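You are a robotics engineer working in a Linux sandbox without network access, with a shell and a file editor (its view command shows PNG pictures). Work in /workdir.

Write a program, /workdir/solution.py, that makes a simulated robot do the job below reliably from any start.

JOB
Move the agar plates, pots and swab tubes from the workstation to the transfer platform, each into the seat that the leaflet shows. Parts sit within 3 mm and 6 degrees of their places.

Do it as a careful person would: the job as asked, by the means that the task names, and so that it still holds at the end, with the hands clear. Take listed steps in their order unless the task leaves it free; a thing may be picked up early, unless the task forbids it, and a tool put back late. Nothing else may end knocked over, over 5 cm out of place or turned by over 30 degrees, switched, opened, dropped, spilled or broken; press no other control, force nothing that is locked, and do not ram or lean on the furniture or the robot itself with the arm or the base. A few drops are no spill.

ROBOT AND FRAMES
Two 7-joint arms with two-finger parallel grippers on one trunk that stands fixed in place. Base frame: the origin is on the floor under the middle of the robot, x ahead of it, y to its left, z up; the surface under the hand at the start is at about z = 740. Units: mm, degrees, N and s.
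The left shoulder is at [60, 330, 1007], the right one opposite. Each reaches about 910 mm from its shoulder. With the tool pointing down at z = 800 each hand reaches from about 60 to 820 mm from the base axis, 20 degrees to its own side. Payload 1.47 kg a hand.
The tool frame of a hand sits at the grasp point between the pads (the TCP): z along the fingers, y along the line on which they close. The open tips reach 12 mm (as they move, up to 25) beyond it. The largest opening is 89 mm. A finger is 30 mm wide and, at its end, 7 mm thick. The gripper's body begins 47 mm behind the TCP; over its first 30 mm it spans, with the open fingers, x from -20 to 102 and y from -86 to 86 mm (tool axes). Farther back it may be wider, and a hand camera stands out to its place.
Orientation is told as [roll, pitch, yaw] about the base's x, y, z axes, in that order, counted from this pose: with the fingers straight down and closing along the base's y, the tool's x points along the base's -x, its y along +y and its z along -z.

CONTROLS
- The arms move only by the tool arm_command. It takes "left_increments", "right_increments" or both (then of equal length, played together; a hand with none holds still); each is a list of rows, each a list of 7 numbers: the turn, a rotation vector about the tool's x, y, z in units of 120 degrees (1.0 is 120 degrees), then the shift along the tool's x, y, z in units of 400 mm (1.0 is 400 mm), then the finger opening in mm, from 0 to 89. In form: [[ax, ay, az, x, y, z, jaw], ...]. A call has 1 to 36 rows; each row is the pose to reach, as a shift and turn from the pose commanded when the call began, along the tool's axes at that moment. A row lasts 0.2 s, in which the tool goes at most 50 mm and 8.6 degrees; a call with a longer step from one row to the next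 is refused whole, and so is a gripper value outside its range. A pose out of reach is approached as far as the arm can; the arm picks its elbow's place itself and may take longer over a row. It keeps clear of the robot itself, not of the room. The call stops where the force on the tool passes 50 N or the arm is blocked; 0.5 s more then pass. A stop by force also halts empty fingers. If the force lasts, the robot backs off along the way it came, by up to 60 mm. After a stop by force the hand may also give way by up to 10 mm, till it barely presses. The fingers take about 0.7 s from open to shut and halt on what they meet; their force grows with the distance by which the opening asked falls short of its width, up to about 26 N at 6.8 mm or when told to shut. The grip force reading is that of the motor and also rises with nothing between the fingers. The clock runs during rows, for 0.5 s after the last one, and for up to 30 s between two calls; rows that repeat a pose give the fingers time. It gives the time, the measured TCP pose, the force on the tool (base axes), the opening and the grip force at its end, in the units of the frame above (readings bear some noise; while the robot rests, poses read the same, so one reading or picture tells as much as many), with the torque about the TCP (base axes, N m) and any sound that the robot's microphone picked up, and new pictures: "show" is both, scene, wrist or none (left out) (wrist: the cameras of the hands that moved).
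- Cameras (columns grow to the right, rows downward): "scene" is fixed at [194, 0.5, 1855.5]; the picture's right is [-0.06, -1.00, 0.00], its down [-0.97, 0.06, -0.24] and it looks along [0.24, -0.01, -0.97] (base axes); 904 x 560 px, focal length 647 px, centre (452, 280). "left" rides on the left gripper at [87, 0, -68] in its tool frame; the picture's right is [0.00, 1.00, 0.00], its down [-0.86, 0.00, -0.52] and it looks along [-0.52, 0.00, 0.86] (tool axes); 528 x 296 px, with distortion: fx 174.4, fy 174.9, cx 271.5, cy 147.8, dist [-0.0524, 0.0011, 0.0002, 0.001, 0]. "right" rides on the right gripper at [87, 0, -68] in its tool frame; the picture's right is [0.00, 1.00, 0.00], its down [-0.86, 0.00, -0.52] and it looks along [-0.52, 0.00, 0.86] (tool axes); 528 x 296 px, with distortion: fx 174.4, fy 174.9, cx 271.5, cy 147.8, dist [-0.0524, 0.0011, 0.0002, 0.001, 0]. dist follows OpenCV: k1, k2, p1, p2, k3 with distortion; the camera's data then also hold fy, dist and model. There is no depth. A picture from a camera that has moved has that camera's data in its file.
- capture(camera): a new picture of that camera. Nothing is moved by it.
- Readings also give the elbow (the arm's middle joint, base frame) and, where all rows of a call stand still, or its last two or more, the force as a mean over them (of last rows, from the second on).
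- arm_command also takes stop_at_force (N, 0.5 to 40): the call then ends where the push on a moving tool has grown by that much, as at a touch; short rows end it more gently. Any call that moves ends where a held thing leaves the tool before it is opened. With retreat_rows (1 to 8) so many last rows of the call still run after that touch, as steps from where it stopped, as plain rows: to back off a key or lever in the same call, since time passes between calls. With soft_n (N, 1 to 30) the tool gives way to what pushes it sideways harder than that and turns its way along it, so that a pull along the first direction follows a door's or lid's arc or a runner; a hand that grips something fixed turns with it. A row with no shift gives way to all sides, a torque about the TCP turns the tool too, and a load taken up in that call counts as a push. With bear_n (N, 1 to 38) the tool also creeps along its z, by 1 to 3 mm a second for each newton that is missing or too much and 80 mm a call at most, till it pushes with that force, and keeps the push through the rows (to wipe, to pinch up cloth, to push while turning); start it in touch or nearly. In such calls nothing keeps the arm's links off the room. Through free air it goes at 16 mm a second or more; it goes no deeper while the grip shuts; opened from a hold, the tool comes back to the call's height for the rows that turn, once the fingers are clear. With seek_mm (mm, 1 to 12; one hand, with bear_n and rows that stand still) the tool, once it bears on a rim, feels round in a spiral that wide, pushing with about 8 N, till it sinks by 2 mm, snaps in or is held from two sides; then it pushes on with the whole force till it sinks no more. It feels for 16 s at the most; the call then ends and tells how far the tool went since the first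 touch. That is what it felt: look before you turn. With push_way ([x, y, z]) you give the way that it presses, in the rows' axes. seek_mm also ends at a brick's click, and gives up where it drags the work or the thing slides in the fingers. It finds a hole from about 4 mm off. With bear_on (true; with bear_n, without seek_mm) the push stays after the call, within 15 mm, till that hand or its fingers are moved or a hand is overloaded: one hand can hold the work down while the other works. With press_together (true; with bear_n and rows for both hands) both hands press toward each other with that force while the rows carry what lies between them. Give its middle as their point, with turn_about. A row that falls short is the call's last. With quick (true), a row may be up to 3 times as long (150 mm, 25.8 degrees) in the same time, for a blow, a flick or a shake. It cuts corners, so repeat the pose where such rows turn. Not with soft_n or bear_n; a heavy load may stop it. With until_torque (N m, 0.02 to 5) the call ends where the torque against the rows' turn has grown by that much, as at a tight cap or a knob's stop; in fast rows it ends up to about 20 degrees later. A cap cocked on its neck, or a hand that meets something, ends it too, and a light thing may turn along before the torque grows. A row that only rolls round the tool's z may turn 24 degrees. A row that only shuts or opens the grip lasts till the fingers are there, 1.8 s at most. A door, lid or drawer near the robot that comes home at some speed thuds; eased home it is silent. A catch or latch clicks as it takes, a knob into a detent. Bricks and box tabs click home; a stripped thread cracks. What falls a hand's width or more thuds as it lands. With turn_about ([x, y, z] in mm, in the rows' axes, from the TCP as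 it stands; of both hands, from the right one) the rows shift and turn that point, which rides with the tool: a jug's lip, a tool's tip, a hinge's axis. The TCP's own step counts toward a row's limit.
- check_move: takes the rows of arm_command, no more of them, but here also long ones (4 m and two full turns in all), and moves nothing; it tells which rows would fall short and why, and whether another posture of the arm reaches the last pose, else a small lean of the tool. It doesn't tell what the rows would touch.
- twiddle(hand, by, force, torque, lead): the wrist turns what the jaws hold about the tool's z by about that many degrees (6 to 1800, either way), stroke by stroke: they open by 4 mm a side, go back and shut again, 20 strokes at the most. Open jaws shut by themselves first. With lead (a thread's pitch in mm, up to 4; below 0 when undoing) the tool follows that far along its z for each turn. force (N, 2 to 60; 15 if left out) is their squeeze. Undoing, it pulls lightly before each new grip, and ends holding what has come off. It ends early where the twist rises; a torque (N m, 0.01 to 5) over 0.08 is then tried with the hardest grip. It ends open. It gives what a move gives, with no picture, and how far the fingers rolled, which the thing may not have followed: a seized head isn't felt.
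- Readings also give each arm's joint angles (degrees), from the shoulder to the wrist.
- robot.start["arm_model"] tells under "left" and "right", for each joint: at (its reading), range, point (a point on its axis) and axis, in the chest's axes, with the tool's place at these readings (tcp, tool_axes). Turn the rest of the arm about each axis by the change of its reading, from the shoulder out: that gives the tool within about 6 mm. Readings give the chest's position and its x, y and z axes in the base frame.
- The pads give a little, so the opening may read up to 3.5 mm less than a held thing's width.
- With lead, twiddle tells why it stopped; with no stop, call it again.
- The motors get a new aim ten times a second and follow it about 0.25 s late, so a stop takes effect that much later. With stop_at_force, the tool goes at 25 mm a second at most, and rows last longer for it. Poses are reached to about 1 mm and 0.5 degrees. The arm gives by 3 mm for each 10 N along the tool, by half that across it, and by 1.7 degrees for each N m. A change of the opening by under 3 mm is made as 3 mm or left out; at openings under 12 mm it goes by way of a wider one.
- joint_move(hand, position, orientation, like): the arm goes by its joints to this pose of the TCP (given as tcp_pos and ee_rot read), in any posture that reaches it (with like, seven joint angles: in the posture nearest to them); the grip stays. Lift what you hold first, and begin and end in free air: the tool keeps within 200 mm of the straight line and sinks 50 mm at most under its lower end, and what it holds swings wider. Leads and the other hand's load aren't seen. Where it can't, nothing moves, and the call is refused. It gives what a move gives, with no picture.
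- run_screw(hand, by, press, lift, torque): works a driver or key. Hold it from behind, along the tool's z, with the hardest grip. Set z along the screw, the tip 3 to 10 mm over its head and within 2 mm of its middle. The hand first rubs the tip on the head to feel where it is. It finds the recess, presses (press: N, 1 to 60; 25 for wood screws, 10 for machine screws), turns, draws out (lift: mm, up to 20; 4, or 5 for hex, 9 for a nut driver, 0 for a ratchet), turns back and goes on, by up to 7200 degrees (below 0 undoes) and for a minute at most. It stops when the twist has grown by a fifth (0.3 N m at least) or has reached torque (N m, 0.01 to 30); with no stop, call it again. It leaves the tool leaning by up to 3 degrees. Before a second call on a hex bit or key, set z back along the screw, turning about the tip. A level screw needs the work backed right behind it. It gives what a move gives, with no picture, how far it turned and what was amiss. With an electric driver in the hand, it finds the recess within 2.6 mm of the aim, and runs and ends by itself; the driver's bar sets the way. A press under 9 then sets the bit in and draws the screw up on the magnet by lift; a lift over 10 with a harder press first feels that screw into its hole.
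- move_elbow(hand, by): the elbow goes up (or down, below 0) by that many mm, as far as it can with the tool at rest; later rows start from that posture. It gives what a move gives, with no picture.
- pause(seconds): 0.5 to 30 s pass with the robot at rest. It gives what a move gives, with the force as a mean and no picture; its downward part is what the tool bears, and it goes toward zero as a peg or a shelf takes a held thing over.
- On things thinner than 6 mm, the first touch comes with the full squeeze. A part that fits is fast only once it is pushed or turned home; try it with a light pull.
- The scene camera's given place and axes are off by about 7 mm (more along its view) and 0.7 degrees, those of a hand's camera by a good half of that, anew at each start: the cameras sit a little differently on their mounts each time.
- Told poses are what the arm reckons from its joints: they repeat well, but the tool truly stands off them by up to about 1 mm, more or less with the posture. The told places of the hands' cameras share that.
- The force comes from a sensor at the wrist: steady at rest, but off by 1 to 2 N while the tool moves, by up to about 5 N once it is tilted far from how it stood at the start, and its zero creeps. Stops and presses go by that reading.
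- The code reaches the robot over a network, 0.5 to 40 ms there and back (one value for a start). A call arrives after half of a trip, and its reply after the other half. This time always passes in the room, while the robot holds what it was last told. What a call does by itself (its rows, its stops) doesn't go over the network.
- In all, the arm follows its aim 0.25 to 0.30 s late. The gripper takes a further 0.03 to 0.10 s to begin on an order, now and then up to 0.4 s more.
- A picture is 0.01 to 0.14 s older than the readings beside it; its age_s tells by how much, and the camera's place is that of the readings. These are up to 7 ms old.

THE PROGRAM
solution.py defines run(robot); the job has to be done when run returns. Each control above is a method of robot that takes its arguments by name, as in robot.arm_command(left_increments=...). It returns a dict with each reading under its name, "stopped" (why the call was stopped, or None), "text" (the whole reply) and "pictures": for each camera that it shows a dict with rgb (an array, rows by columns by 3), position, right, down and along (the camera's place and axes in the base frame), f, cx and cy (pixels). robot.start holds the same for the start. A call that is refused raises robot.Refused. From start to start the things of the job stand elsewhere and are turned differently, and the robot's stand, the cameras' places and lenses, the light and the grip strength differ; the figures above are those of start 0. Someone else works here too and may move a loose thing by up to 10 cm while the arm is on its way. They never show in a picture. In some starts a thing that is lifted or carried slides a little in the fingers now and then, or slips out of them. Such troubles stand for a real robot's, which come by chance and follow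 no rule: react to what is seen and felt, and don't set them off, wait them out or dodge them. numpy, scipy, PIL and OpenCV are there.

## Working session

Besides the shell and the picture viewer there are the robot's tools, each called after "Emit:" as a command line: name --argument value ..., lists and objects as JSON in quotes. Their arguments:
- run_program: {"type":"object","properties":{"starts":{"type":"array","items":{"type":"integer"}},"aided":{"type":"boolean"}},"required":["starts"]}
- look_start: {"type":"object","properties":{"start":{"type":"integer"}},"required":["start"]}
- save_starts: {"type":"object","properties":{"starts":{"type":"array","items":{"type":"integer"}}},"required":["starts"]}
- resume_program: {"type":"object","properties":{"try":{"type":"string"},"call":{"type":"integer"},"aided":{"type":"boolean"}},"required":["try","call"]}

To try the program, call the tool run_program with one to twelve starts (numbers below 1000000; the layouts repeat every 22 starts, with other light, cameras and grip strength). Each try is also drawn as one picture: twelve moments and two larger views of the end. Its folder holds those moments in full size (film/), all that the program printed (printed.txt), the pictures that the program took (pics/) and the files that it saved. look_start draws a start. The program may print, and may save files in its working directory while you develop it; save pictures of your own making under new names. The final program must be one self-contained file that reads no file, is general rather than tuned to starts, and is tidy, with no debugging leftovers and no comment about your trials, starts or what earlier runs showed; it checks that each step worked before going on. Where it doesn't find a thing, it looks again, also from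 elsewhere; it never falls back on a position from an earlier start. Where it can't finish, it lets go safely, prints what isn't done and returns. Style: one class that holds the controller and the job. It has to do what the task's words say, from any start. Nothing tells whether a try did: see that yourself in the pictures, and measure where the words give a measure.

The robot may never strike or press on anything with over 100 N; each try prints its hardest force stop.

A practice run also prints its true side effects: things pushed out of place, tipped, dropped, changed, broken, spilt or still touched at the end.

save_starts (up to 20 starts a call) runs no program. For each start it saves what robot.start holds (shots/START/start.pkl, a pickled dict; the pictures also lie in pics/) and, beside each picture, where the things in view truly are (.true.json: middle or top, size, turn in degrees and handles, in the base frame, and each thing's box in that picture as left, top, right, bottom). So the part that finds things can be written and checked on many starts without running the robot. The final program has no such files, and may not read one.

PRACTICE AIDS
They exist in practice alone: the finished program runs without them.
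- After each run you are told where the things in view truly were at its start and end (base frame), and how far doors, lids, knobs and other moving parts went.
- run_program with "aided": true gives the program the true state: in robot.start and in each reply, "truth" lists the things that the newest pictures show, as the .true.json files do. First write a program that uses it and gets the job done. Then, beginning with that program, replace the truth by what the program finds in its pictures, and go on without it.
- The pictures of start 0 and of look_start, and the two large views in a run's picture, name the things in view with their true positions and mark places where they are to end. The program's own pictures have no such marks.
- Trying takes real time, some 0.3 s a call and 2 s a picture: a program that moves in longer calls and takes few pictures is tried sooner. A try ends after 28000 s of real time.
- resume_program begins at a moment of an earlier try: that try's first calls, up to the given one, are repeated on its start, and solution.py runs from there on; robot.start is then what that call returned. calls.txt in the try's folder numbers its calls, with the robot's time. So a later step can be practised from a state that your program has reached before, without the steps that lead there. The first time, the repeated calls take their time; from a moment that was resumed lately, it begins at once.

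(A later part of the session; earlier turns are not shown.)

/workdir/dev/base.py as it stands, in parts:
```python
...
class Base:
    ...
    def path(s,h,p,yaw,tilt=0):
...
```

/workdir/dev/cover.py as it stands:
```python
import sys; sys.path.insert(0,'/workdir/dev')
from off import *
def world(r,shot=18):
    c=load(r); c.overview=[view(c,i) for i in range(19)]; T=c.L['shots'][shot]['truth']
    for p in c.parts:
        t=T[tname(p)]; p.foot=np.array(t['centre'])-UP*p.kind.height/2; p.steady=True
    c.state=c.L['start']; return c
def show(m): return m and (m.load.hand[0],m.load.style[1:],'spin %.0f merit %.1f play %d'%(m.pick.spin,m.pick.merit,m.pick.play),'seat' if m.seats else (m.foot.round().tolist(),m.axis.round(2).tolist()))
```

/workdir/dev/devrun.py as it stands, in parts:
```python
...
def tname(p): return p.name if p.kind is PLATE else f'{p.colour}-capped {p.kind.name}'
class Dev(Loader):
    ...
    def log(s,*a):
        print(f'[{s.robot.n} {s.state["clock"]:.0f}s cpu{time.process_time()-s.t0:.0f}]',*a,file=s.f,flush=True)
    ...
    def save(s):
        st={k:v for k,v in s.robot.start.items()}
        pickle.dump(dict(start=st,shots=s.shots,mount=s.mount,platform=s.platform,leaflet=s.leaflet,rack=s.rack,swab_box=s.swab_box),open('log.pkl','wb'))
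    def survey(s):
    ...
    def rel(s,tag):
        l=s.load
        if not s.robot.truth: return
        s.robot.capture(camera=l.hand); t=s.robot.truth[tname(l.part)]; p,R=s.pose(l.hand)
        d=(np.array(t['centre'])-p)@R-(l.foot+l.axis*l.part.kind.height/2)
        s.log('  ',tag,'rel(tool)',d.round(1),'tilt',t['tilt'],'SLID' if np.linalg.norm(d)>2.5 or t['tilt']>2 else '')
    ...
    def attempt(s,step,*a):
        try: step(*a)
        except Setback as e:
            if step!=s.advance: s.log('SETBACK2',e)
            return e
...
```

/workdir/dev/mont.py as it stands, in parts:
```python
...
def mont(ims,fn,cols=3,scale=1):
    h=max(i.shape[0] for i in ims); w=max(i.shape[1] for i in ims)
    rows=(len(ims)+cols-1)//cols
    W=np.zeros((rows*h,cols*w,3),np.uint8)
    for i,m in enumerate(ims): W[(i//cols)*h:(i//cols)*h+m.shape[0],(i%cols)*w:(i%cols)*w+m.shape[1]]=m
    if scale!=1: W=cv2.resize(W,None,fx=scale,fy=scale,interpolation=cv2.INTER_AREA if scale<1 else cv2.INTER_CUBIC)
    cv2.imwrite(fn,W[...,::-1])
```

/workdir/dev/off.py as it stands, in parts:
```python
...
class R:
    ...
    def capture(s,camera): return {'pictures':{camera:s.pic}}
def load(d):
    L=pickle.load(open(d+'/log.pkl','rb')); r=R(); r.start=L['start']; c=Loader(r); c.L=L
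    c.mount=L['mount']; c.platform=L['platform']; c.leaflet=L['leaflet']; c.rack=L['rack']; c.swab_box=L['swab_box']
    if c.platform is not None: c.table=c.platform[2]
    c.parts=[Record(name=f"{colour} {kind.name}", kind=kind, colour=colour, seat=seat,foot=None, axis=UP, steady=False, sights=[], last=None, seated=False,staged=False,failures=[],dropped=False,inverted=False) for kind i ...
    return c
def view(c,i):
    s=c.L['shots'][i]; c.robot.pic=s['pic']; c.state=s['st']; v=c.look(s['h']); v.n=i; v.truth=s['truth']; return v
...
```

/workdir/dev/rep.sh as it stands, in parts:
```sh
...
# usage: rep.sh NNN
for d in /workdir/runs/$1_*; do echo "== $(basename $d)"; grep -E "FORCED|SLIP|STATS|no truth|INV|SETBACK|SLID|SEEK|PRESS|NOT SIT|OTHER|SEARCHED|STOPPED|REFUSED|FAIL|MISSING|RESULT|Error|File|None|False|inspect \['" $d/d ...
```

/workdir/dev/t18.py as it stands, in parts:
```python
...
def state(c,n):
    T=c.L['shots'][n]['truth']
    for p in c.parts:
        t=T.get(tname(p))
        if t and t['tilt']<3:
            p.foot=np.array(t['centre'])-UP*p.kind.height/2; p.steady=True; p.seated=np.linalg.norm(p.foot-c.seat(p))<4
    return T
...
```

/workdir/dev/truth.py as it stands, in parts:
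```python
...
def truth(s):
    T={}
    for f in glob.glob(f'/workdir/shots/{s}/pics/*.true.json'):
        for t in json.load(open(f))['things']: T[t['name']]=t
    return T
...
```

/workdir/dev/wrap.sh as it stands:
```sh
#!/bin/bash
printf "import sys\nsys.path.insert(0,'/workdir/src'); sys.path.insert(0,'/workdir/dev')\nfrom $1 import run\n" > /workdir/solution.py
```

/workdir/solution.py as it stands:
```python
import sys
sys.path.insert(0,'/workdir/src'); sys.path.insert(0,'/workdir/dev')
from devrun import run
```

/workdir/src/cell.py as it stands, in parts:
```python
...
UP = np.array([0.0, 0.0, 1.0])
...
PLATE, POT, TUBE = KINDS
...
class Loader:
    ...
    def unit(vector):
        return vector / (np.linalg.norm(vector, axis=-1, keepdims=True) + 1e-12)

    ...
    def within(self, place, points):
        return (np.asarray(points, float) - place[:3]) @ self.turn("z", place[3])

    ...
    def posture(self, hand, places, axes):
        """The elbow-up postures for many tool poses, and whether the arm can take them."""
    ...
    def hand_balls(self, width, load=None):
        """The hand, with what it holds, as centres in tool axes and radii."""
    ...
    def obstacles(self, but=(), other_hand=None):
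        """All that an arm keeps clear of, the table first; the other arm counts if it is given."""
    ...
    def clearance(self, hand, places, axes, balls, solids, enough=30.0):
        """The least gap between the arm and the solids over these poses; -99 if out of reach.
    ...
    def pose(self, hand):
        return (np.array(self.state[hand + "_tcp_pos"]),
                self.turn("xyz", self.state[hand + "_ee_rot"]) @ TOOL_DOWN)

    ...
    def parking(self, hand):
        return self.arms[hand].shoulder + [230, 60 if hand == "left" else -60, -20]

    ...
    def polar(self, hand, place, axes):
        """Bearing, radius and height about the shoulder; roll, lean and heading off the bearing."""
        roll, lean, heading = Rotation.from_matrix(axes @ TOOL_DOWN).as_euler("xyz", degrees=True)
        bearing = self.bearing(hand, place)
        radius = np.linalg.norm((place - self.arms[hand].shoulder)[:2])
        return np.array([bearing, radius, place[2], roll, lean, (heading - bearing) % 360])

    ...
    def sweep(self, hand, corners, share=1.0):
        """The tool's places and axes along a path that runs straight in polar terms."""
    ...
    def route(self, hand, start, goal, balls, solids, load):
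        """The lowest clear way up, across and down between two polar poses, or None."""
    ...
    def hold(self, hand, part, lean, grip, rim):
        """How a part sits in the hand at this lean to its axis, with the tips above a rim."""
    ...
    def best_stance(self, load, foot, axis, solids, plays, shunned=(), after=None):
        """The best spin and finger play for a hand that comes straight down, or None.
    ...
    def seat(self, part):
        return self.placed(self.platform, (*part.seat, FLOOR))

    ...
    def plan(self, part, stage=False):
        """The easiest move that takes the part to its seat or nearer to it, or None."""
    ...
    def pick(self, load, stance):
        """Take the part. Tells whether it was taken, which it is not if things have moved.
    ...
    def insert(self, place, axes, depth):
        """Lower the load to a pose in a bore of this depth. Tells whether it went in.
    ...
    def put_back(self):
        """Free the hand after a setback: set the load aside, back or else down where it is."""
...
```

```bash
cd /workdir/dev; cat > t39.py <<'E'
from cover import *
def setup(r,shot,name):
    c=load(r); c.overview=[view(c,i) for i in range(19)]; S=c.L['shots'][shot]; T=S['truth']; c.state=S['st']
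    for p in c.parts:
        t=T[tname(p)]; p.foot=np.array(t['centre'])-UP*p.kind.height/2; p.steady=True
        if p.name==name: P=p
    return c,P,T[tname(P)]
if __name__=='__main__':
    c,p,t=setup('/workdir/runs/031_start120',115,'pink swab tube'); print(t)
    print([ (q.name,c.within(c.platform,q.foot).round()) for q in c.parts])
    p.foot=np.array([423.,-12,747]); p.axis=c.unit(np.array(t['centre'])-p.foot); p.axis[2]=0; p.axis=c.unit(p.axis)
    m=c.plan(p); print(show(m)); l=c.load=m.load; h='right'
    so=c.obstacles(other_hand=c.parking('left')); balls=c.hand_balls(l.width,l)
    st=c.best_stance(l,c.seat(p),UP,so,(14,8),after=m.pick.roll)
    cs=c.route(h,c.polar(h,m.pick.place+36*UP,m.pick.axes),c.polar(h,st.place+(p.kind.depth+24)*UP,st.axes),balls,so,l)
    print(np.round(cs))
    sg=c.sag(h,cs,balls,so); pl,ax=c.sweep(h,sg); arm=c.posture(h,pl,ax)
    for i in range(len(pl)):
        print(i,c.within(c.platform,pl[i]).round(),c.within(c.platform,pl[i]+ax[i]@l.foot).round(),c.polar(h,pl[i],ax[i])[3:].round(),'%.0f'%c.clearance(h,pl[[i]],ax[[i]],balls,so),arm.joints[i].round())
E
python t39.py
```

```text
{'name': 'pink-capped swab tube', 'centre': [410.0, 30.0, 747.0], 'size': [15.0, 15.0, 85.0], 'yaw': 21.0, 'tilt': 89, 'foot_top_z': [737.0, 757.0]}
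[('purple agar plate', array([  -0., -115.,   52.])), ('yellow agar plate', array([ -1., -38.,  52.])), ('red agar plate', array([ 1., 41., 52.])), ('brown agar plate', array([  0., 119.,  52.])), ('blue pot', array([87.,  1., 52.])), ('orange pot', array([87., 64., 52.])), ('green pot', array([ 87., 127.,  52.])), ('green swab tube', array([  86., -134.,   52.])), ('black swab tube', array([ 87., -94.,  52.])), ('pink swab tube', array([-196.,  266.,  -35.]))]
('r', (52, (76, 15)), 'spin 287 merit 9.6 play 18', 'seat')
[[ 50. 522. 807.  -0. -38. 238.]
 [ 47. 522. 977.  -0. -38. 238.]
 [  6. 637. 977.   0.  52.  84.]
 [  6. 637. 926.   0.  52.  84.]]
0 [-207.  303.   67.] [-183.  224.   43.] [ -0. -38. 238.] 21 [ 61.  42.   0.  87. -26.  81. -35.]
1 [-187.  285.   67.] [-167.  205.   43.] [ -0. -38. 238.] 30 [ 58.  42.   0.  87. -26.  81. -35.]
2 [-175.  278.   67.] [-165.  198.   39.] [  0. -35. 232.] 30 [ 55.  42.   0.  85. -23.  81. -33.]
3 [-162.  272.   65.] [-162.  192.   32.] [ -0. -32. 227.] 25 [ 52.  42.   0.  84. -19.  80. -31.]
4 [-150.  264.   69.] [-159.  188.   32.] [  0. -28. 221.] 25 [ 49.  41.   0.  84. -16.  79. -28.]
5 [-138.  257.   73.] [-156.  184.   32.] [  0. -25. 216.] 24 [ 46.  40.   0.  84. -13.  78. -25.]
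6 [-126.  249.   77.] [-152.  181.   32.] [  0. -22. 210.] 24 [ 43.  39.   0.  85. -10.  76. -22.]
7 [-114.  241.   81.] [-147.  179.   32.] [  0. -19. 205.] 25 [ 41.  38.   0.  87.  -7.  73. -19.]
8 [-103.  232.   85.] [-141.  177.   32.] [  0. -15. 199.] 25 [ 38.  36.   0.  89.  -5.  70. -15.]
9 [-91. 223.  89.] [-134.  175.   32.] [  0. -12. 194.] 25 [ 36.  34.   0.  91.  -3.  67. -11.]
10 [-80. 214.  93.] [-125.  173.   33.] [  0.  -9. 188.] 26 [34. 32.  0. 94. -1. 63. -7.]
11 [-69. 204.  93.] [-116.  171.   29.] [  0.  -6. 183.] 23 [32. 30.  0. 97. -0. 58. -3.]
12 [-58. 194. 113.] [-105.  169.   46.] [  0.  -3. 177.] 30 [30. 27.  0. 99.  0. 56.  2.]
13 [-47. 183. 133.] [-93. 165.  63.] [  0.   1. 172.] 30 [ 29.  24.   0. 101.  -0.  54.   8.]
14 [-37. 172. 145.] [-81. 161.  73.] [  0.   4. 166.] 30 [ 28.  22.   0. 103.  -1.  51.  15.]
15 [-26. 161. 161.] [-67. 156.  86.] [  0.   7. 161.] 30 [ 27.  20.   0. 104.  -3.  49.  22.]
16 [-16. 149. 169.] [-53. 149.  92.] [  0.  10. 155.] 30 [ 26.  18.   0. 106.  -6.  47.  30.]
17 [ -6. 137. 177.] [-39. 141.  98.] [  0.  13. 150.] 28 [ 25.  17.   0. 107. -10.  45.  38.]
18 [  3. 125. 177.] [-24. 132.  96.] [  0.  17. 145.] 24 [ 25.  17.   0. 108. -15.  43.  48.]
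19 [ 12. 112. 177.] [-10. 121.  95.] [  0.  20. 139.] 23 [ 24.  18.   0. 108. -20.  42.  58.]
20 [ 21.  99. 177.] [  5. 108.  94.] [  0.  23. 134.] 22 [ 24.  18.   0. 107. -26.  43.  68.]
21 [ 30.  86. 195.] [ 18.  94. 111.] [  0.  26. 128.] 30 [ 24.  18.   0. 104. -30.  47.  77.]
22 [ 38.  72. 225.] [ 31.  79. 140.] [  0.  30. 123.] 30 [ 24.  18.   0. 100. -33.  54.  83.]
23 [ 46.  58. 229.] [ 43.  62. 144.] [ -0.  33. 117.] 25 [ 24.  20.   0.  97. -37.  58.  91.]
24 [ 54.  44. 229.] [ 54.  44. 144.] [  0.  36. 112.] 23 [ 24.  23.   0.  93. -40.  63.  98.]
25 [ 61.  30. 229.] [ 64.  25. 144.] [  0.  39. 106.] 20 [ 24.  27.   0.  88. -42.  69. 103.]
26 [ 68.  15. 229.] [ 72.   6. 144.] [  0.  42. 101.] 20 [ 24.  31.   0.  82. -43.  75. 108.]
27 [ 75.  -0. 229.] [ 78. -14. 145.] [ 0. 46. 95.] 21 [ 24.  37.   0.  74. -45.  82. 112.]
28 [ 81. -16. 229.] [ 83. -35. 146.] [ 0. 49. 90.] 25 [ 24.  43.   0.  65. -46.  90. 114.]
29 [ 87. -31. 225.] [ 87. -55. 143.] [ 0. 52. 84.] 25 [ 23.  52.   0.  52. -47.  99. 115.]
30 [ 87. -31. 186.] [ 87. -55. 104.] [ 0. 52. 84.] 24 [ 23.  53.   0.  56. -46.  95. 119.]
```

```bash
cd /workdir; ls runs/031_start120/pics | grep png | awk -F_ '$1>=765 && $1<=850' | tr '\n' ' '; cat dev/mont.py | head -20
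```

```text
766_right.png 774_right.png 776_right.png 785_right.png 792_right.png 794_right.png 801_right.png 810_right.png 813_right.png 815_right.png 827_right.png 831_right.png 836_right.png 838_right.png import sys,pickle,numpy as np,cv2
def mont(ims,fn,cols=3,scale=1):
    h=max(i.shape[0] for i in ims); w=max(i.shape[1] for i in ims)
    rows=(len(ims)+cols-1)//cols
    W=np.zeros((rows*h,cols*w,3),np.uint8)
    for i,m in enumerate(ims): W[(i//cols)*h:(i//cols)*h+m.shape[0],(i%cols)*w:(i%cols)*w+m.shape[1]]=m
    if scale!=1: W=cv2.resize(W,None,fx=scale,fy=scale,interpolation=cv2.INTER_AREA if scale<1 else cv2.INTER_CUBIC)
    cv2.imwrite(fn,W[...,::-1])
```

```bash
cd /workdir; python - <<'E'
import sys,glob,cv2,json; sys.path.insert(0,'dev')
from mont import mont
fs=[f for f in sorted(glob.glob('runs/031_start120/pics/*.png'),key=lambda f:int(f.split('/')[-1].split('_')[0])) if 720<=int(f.split('/')[-1].split('_')[0])<=795]
ims=[]
for f in fs:
    i=cv2.imread(f)[...,::-1].copy(); cv2.putText(i,f.split('/')[-1],(5,20),0,.6,(255,0,0),2); ims.append(i)
print(fs); mont(ims[:12],'v/a.png',3)
E
```

```text
['runs/031_start120/pics/721_right.png', 'runs/031_start120/pics/731_right.png', 'runs/031_start120/pics/735_right.png', 'runs/031_start120/pics/740_right.png', 'runs/031_start120/pics/743_right.png', 'runs/031_start120/pics/759_right.png', 'runs/031_start120/pics/761_right.png', 'runs/031_start120/pics/766_right.png', 'runs/031_start120/pics/774_right.png', 'runs/031_start120/pics/776_right.png', 'runs/031_start120/pics/785_right.png', 'runs/031_start120/pics/792_right.png', 'runs/031_start120/pics/794_right.png']
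```

View /workdir/v/a.png

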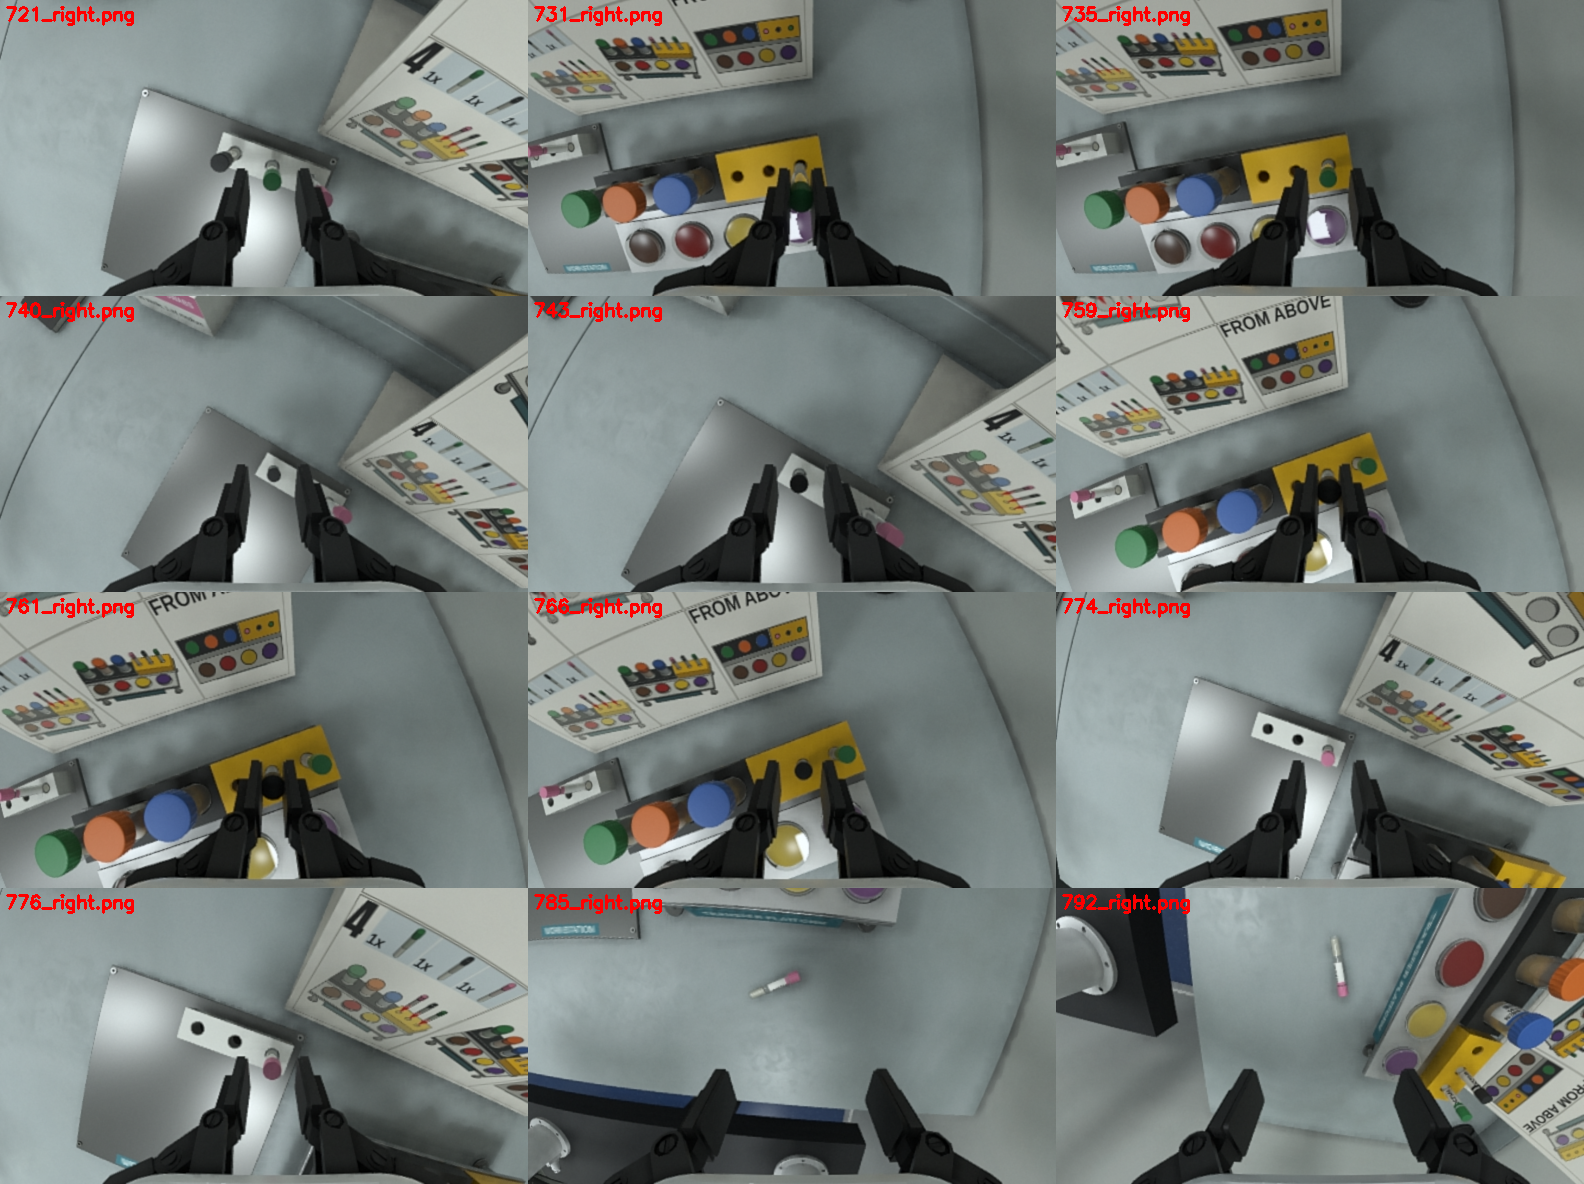

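```bash
cd /workdir; python - <<'E'
import sys,glob,cv2,json; sys.path.insert(0,'dev')
from mont import mont
fs=[f for f in sorted(glob.glob('runs/031_start120/pics/*.png'),key=lambda f:int(f.split('/')[-1].split('_')[0])) if 827<=int(f.split('/')[-1].split('_')[0])<=925]
ims=[]
for f in fs:
    i=cv2.imread(f)[...,::-1].copy(); cv2.putText(i,f.split('/')[-1],(5,20),0,.6,(255,0,0),2); ims.append(i)
print(len(fs)); mont(ims[:12],'v/a.png',3)
E
```

```text
10
```

View /workdir/v/a.png

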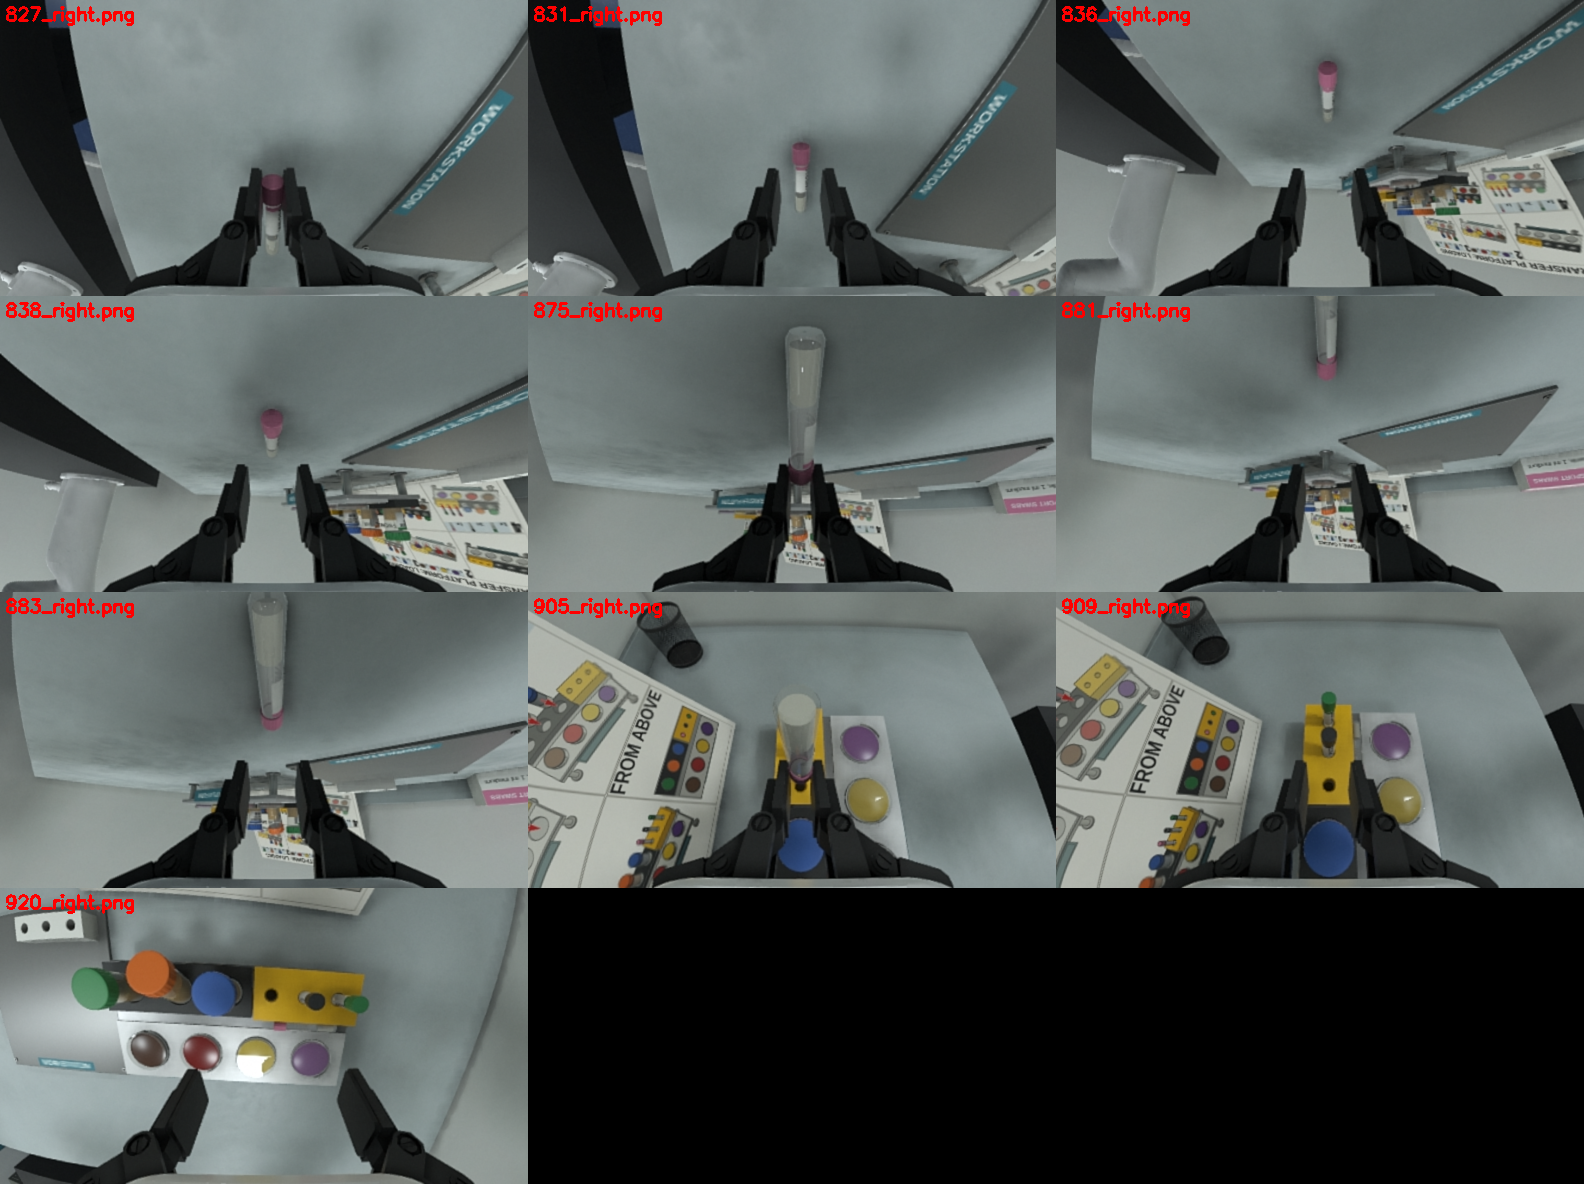

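```bash
cd /workdir/dev; cat > res1.py <<'E'
from devrun import *
import t39
def run(robot):
    c,p,t=t39.setup('/workdir/runs/031_start120',115,'pink swab tube')
    now=robot.start; robot.start=c.L['start']
    d=Dev(robot)
    for k in('mount','platform','leaflet','rack','swab_box','table','parts','overview'): setattr(d,k,getattr(c,k))
    d.state=now; d.parked={'left'}; d.jaw['right']=0.; d.p0=np.zeros(3); d.t1=0
    p.foot=np.array([423.,-12,747]); a=np.array(t['centre'])-p.foot; a[2]=0; p.axis=d.unit(a)
    l=d.load=d.hold('right',p,52,TUBE.grips[0],6)
    d.robot.capture(camera='right'); d.rel('start')
    play=d.play
    def logged(hand,places,axes,settle=0,**o):
        r=play(hand,places,axes,settle,**o); P,R=d.pose(hand)
        d.log('rows',len(places),'to',d.within(d.platform,places[-1]).round(),'off',(P-places[-1]).round(1),'%.1f'%np.degrees(Rotation.from_matrix(R.T@axes[-1]).magnitude()),'F',d.state['right_wrist_force'],'w',d.state['right_width'],np.round(d.state['right_joint angles']),d.state['text'][:100] if d.state['stopped'] else '')
        if d.load: d.rel('   ')
        return r
    d.play=logged
    try:
        d.attempt(d.put,d.seat(p),UP)
        if d.load: d.put_back()
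    except Exception: d.log(traceback.format_exc())
    d.log('orange',d.robot.truth['orange-capped pot'])
E
./wrap.sh res1; python -c "
import sys; sys.path.insert(0,'/workdir/src'); import res1"
```

```text
(no output)
```

Emit:
resume_program --try "031_start120" --call 783 --aided true

```text
start 120: the program ran to its end; ended at 1166 s after 64 calls; force stops 0; side effects: none; picture: runs/032_start120/film.png
truly, at the start (base frame, mm): brown agar plate middle [413.0, -154.0, 748.0], turned 113.0 degrees; red agar plate middle [648.0, 335.0, 748.0], turned 41.0 degrees; yellow agar plate middle [514.0, 253.0, 751.0], turned -63.0 degrees; purple agar plate middle [464.0, -36.0, 748.0], turned 0.0 degrees; green-capped pot middle [606.0, 158.0, 781.0], turned 130.0 degrees; orange-capped pot middle [751.0, -161.0, 775.0], turned 78.0 degrees; blue-capped pot middle [671.0, 36.0, 781.0], turned -137.0 degrees; pink-capped swab tube middle [779.0, 5.0, 788.0], turned -90.0 degrees; black-capped swab tube middle [779.0, 95.0, 788.0], turned -90.0 degrees; green-capped swab tube middle [779.0, 50.0, 788.0], turned -90.0 degrees
truly, at the end (base frame, mm): brown agar plate middle [607.0, -117.0, 800.0], turned 113.0 degrees; red agar plate middle [608.0, -195.0, 800.0], turned -40.0 degrees; yellow agar plate middle [606.0, -274.0, 800.0], turned -170.0 degrees; purple agar plate middle [607.0, -351.0, 800.0], turned -40.0 degrees; green-capped pot middle [692.0, -85.0, 825.0], turned -176.0 degrees; orange-capped pot middle [754.0, -232.0, 759.0], turned -171.0 degrees; blue-capped pot middle [694.0, -234.0, 827.0], turned -155.0 degrees; pink-capped swab tube middle [346.0, 74.0, 747.0], turned 56.0 degrees; black-capped swab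 tube middle [694.0, -329.0, 834.0], turned -146.0 degrees; green-capped swab tube middle [694.0, -369.0, 834.0], turned -120.0 degrees
```

```bash
cd /workdir; sed 's/ cpu[0-9]*//' runs/032_start120/dev.txt | cut -c1-170
```

```text
[2 1118s]    start rel(tool) [-0.5  0.1 -1.7] tilt 89 SLID
[3 1122s] rows 3 to [-161.  272.   65.] off [-0.3  1.2  0.8] 0.2 F [0.0, 0.2, 0.6] w 15.1 [ 55.  43.  -4.  82. -16.  81. -32.] 
[4 1122s]        rel(tool) [-0.1 -0.2 -1.1] tilt 82 SLID
[5 1123s] rows 3 to [-125.  249.   77.] off [ 0.1 -0.4 -0.2] 0.5 F [-0.2, 0.3, 1.4] w 15.1 [ 47.  40.  -6.  85.  -6.  76. -24.] 
[6 1123s]        rel(tool) [ 9.5 -0.7 10.1] tilt 52 SLID
[7 1124s] rows 2 to [-101.  232.   85.] off [-0.5 -0.1 -0.5] 0.3 F [-0.1, 0.0, 0.8] w 15.1 [ 43.  37.  -7.  88.  -0.  71. -17.] 
[8 1124s]        rel(tool) [ 9.7 -1.1 10.3] tilt 47 SLID
[9 1126s] rows 5 to [-46. 183. 133.] off [-0.1 -0.3  0.8] 0.3 F [-0.1, 0.0, 0.4] w 15.1 [ 40.  25. -13. 101.   7.  55.   5.] 
[10 1126s]        rel(tool) [ 8.7 -0.9 10.5] tilt 30 SLID
[11 1127s]    straighten right [ 40.  25. -13. 101.   7.  55.   5.] [ 28.  24.   0. 101.  -0.  54.   9.] t 1.1 [ 0. -1.  0.] LOADED
[12 1128s] rows 3 to [-15. 149. 169.] off [-0.9  0.8  0.1] 0.2 F [-0.2, 0.0, 1.1] w 15.1 [ 31.  19.  -5. 106.  -4.  47.  29.] 
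[13 1128s]        rel(tool) [ 8.9 -0.8 10.4] tilt 21 SLID
[14 1129s] rows 1 to [ -6. 137. 177.] off [ 0.2  0.7 -0.9] 0.3 F [-0.2, 0.5, 0.5] w 15.1 [ 32.  18.  -7. 106.  -7.  45.  37.] 
[15 1129s]        rel(tool) [ 8.7 -0.7 10.5] tilt 17 SLID
[16 1130s] rows 2 to [ 13. 112. 177.] off [-0.3 -0.1  0.1] 0.2 F [-0.3, -0.2, 0.4] w 15.1 [ 36.  18. -13. 108. -15.  42.  56.] 
[17 1130s]        rel(tool) [ 7.5 -0.1  9.9] tilt 11 SLID
[18 1131s]    straighten right [ 36.  18. -13. 108. -15.  42.  56.] [ 26.  18.  -2. 107. -20.  43.  58.] t 1.0 [ 1.  0. -0.] LOADED
[19 1132s] rows 2 to [ 30.  86. 195.] off [-0.9  0.2  0.1] 0.3 F [0.0, 0.1, -0.1] w 15.1 [ 30.  18.  -8. 104. -27.  46.  76.] 
[20 1132s]        rel(tool) [ 8.6 -0.8  9.7] tilt 5 SLID
[21 1133s] rows 2 to [ 47.  58. 229.] off [ 0.3 -0.   1.7] 0.3 F [0.0, 0.2, 0.5] w 15.1 [ 34.  21. -11.  96. -33.  57.  89.] 
[22 1133s]        rel(tool) [ 6.8 -0.8  9.6] tilt 2 SLID
[23 1134s] rows 3 to [ 68.  15. 229.] off [ 0.2 -0.1 -1.3] 0.2 F [-0.1, -0.2, 0.2] w 15.1 [ 36.  32. -17.  82. -36.  72. 104.] 
[24 1134s]        rel(tool) [ 7.3 -0.1 10.2] tilt 12 SLID
[25 1135s]    straighten right [ 36.  32. -17.  82. -36.  72. 104.] [ 24.  32.   0.  81. -44.  75. 108.] t 1.0 [ 0.  0. -0.] LOADED
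[26 1136s] rows 4 to [ 87. -31. 186.] off [-0.2 13.1 11.5] 1.3 F [-1.1, 14.9, 15.4] w 15.1 [ 27.  53.  -7.  55. -43.  94. 117.] 
[27 1136s]        rel(tool) [20.2  0.2 12.8] tilt 42 SLID
[27 1136s] REACH FAIL right [  6. 637. 926.   0.  52.  84.] [  7. 639. 938.  -2.  53.  82.] [ 27.  53.  -7.  55. -43.  94. 117.] the right hand did not get where it shoul
[27 1136s] SETBACK2 the right hand did not get where it should
[28 1142s] rows 1 to [ 87. -18. 229.] off [  0.2 -13.1 -10.5] 1.1 F [0.0, 0.3, 0.4] w 15.1 [ 26.  52.  -7.  53. -42.  96. 114.] 
[29 1142s]        rel(tool) [16.  -0.6 12.3] tilt 35 SLID
[30 1144s] rows 7 to [ 46.  62. 229.] off [ 0.1 -0.2  0.3] 0.5 F [0.3, -0.2, 0.9] w 15.1 [ 22.  19.   3.  99. -42.  57.  95.] 
[31 1144s]        rel(tool) [16.5 -1.  12.3] tilt 19 SLID
[32 1145s] rows 2 to [ 30.  86. 199.] off [ 1.9  0.3 11.3] 1.3 F [-3.5, -1.6, 12.4] w 15.1 [ 19.  16.   6. 107. -40.  45.  84.] 
[33 1145s]        rel(tool) [18.   0.7 12. ] tilt 17 SLID
[34 1146s] rows 2 to [ 13. 110. 177.] off [ -3.    1.6 -11.4] 0.9 F [0.1, 0.3, 0.4] w 15.1 [ 14.  16.  10. 113. -32.  35.  66.] 
[35 1146s]        rel(tool) [50.6 -2.4  5.7] tilt 61 SLID
[36 1148s] rows 1 to [  4. 121. 177.] off [ 0.9 -1.6 -0. ] 0.5 F [-0.3, -0.4, 0.3] w 15.1 [ 12.  15.  13. 113. -26.  36.  54.] 
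[37 1148s]        rel(tool) [50.9 -2.5  5. ] tilt 58 SLID
[38 1149s]    straighten right [ 12.  15.  13. 113. -26.  36.  54.] [ 22.  15.   2. 113. -22.  35.  52.] t 1.0 [-0. -0.  0.] LOADED
[39 1150s] rows 1 to [ -5. 132. 177.] off [ 0.4  0.1 -0.4] 0.3 F [-0.1, -0.1, 0.7] w 15.1 [ 20.  14.   5. 113. -17.  36.  42.] 
[40 1150s]        rel(tool) [52.  -0.5  3.8] tilt 59 SLID
[41 1151s] rows 2 to [-24. 153. 169.] off [-0.3  0.7  0.4] 0.4 F [0.0, 0.4, 0.8] w 15.1 [ 16.  15.  10. 112.  -9.  40.  23.] 
[42 1151s]        rel(tool) [52.6 -0.3  4.1] tilt 53 SLID
[43 1152s] rows 3 to [-53. 182. 133.] off [-0.1 -0.9  0.4] 0.4 F [0.2, -0.2, 0.4] w 15.1 [ 17.  20.  13. 109.  -4.  46.   1.] 
[44 1152s]        rel(tool) [53.3 -0.2  4.2] tilt 45 SLID
[45 1153s]    straighten right [ 17.  20.  13. 109.  -4.  46.   1.] [ 29.  20.  -0. 109.   2.  45.  -4.] t 1.0 [-0.  0. -0.] LOADED
[46 1155s] rows 4 to [-95. 217.  97.] off [0.2 0.2 0.9] 0.2 F [0.4, -0.1, 0.6] w 15.1 [ 31.  27.   5. 102.  -4.  56. -22.] 
[47 1155s]        rel(tool) [53.  -0.5  4.5] tilt 34 SLID
[48 1156s] rows 3 to [-127.  239.   89.] off [ 0.9 -0.4  0.1] 0.5 F [-0.1, -1.1, 2.9] w 15.1 [ 35.  29.   7.  99. -13.  62. -32.] 
[49 1156s]        rel(tool) [58.   0.4 -0.4] tilt 35 SLID
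[50 1157s] rows 2 to [-149.  253.   81.] off [-0.   0.4 -0.1] 0.3 F [0.7, 0.2, 2.1] w 15.6 [ 39.  30.   9.  99. -20.  65. -38.] 
[51 1157s]        rel(tool) [62.6  0.8 -8.3] tilt 46 SLID
[52 1158s] rows 3 to [-183.  270.   73.] off [-1.3 -0.7 -0.3] 0.4 F [-0.2, -0.3, 0.5] w 15.6 [ 46.  29.  10. 105. -32.  64. -43.] 
[53 1158s]        rel(tool) [ 67.1   1.4 -20.1] tilt 54 SLID
[54 1159s] rows 2 to [-206.  280.   65.] off [0.8 0.4 0.3] 0.1 F [0.6, 0.5, 0.6] w 15.1 [ 49.  28.  11. 110. -42.  62. -45.] 
[55 1159s]        rel(tool) [ 66.9   0.7 -27.4] tilt 61 SLID
[56 1160s] rows 2 to [-229.  289.   57.] off [-0.5  0.1  0.3] 0.2 F [-0.2, 0.5, 1.2] w 15.1 [ 54.  26.  12. 117. -53.  58. -44.] 
[57 1160s]        rel(tool) [ 65.1   0.7 -36.2] tilt 67 SLID
[58 1161s] rows 1 to [-229.  289.   57.] off [ 0.5 -0.  -0.7] 0.1 F [-0.6, -0.1, 1.9] w 15.1 [ 53.  26.  12. 116. -53.  58. -44.] 
[59 1161s]        rel(tool) [ 65.8   0.3 -36.6] tilt 68 SLID
[60 1161s]    over rel(tool) [ 65.8   0.3 -36.6] tilt 68 SLID
[61 1163s] rows 8 to [-229.  289.   26.] off [-0.1  0.5  3.7] 0.5 F [0.1, -0.1, 2.5] w 14.8 [ 54.  30.  11. 115. -54.  57. -42.] clock: 1163.2
left_tcp_pos: [291.0, 389.9, 987.5]
left_ee_rot: [0.0, -0.2, 104.3]
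left_wrist_force: 
[62 1163s]        rel(tool) [ 59.7  -0.  -49.3] tilt 88 SLID
[62 1163s]    insert True [-0.1  0.5 -3.3] calls 2
[63 1164s] rows 1 to [-229.  289.   30.] off [ 0.1 -0.8  0.1] 0.0 F [0.0, 0.2, 0.5] w 28.8 [ 54.  30.  11. 116. -54.  57. -42.] 
[64 1166s] rows 3 to [-229.  289.   75.] off [ 0.   0.1 -0.5] 0.2 F [0.1, 0.0, 0.4] w 28.8 [ 53.  24.  12. 116. -51.  60. -46.] 
[64 1166s] orange {'name': 'orange-capped pot', 'centre': [754.0, -232.0, 759.0], 'size': [42.0, 42.0, 71.0], 'yaw': -171.0, 'tilt': 86, 'foot_top_z': [729.0, 789.0]}
```

```bash
cd /workdir; python - <<'E'
import sys,glob,cv2,json; sys.path.insert(0,'dev')
from mont import mont
fs=sorted(glob.glob('runs/032_start120/pics/*right.png'),key=lambda f:int(f.split('/')[-1].split('_')[0]))
print(len(fs),[f.split('/')[-1][:3] for f in fs])
ims=[]
for f in fs[-31:][:18]:
    i=cv2.resize(cv2.imread(f)[120:250,232:312,::-1],None,fx=3,fy=3,interpolation=cv2.INTER_CUBIC); cv2.putText(i,f.split('/')[-1][:4],(5,20),0,.6,(255,0,0),2); ims.append(i)
mont(ims,'v/a.png',6)
E
```

```text
30 ['843', '844', '847', '849', '851', '853', '856', '858', '860', '863', '865', '867', '870', '872', '874', '876', '878', '880', '883', '885', '887', '890', '892', '894', '896', '898', '900', '902', '903', '905']
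```

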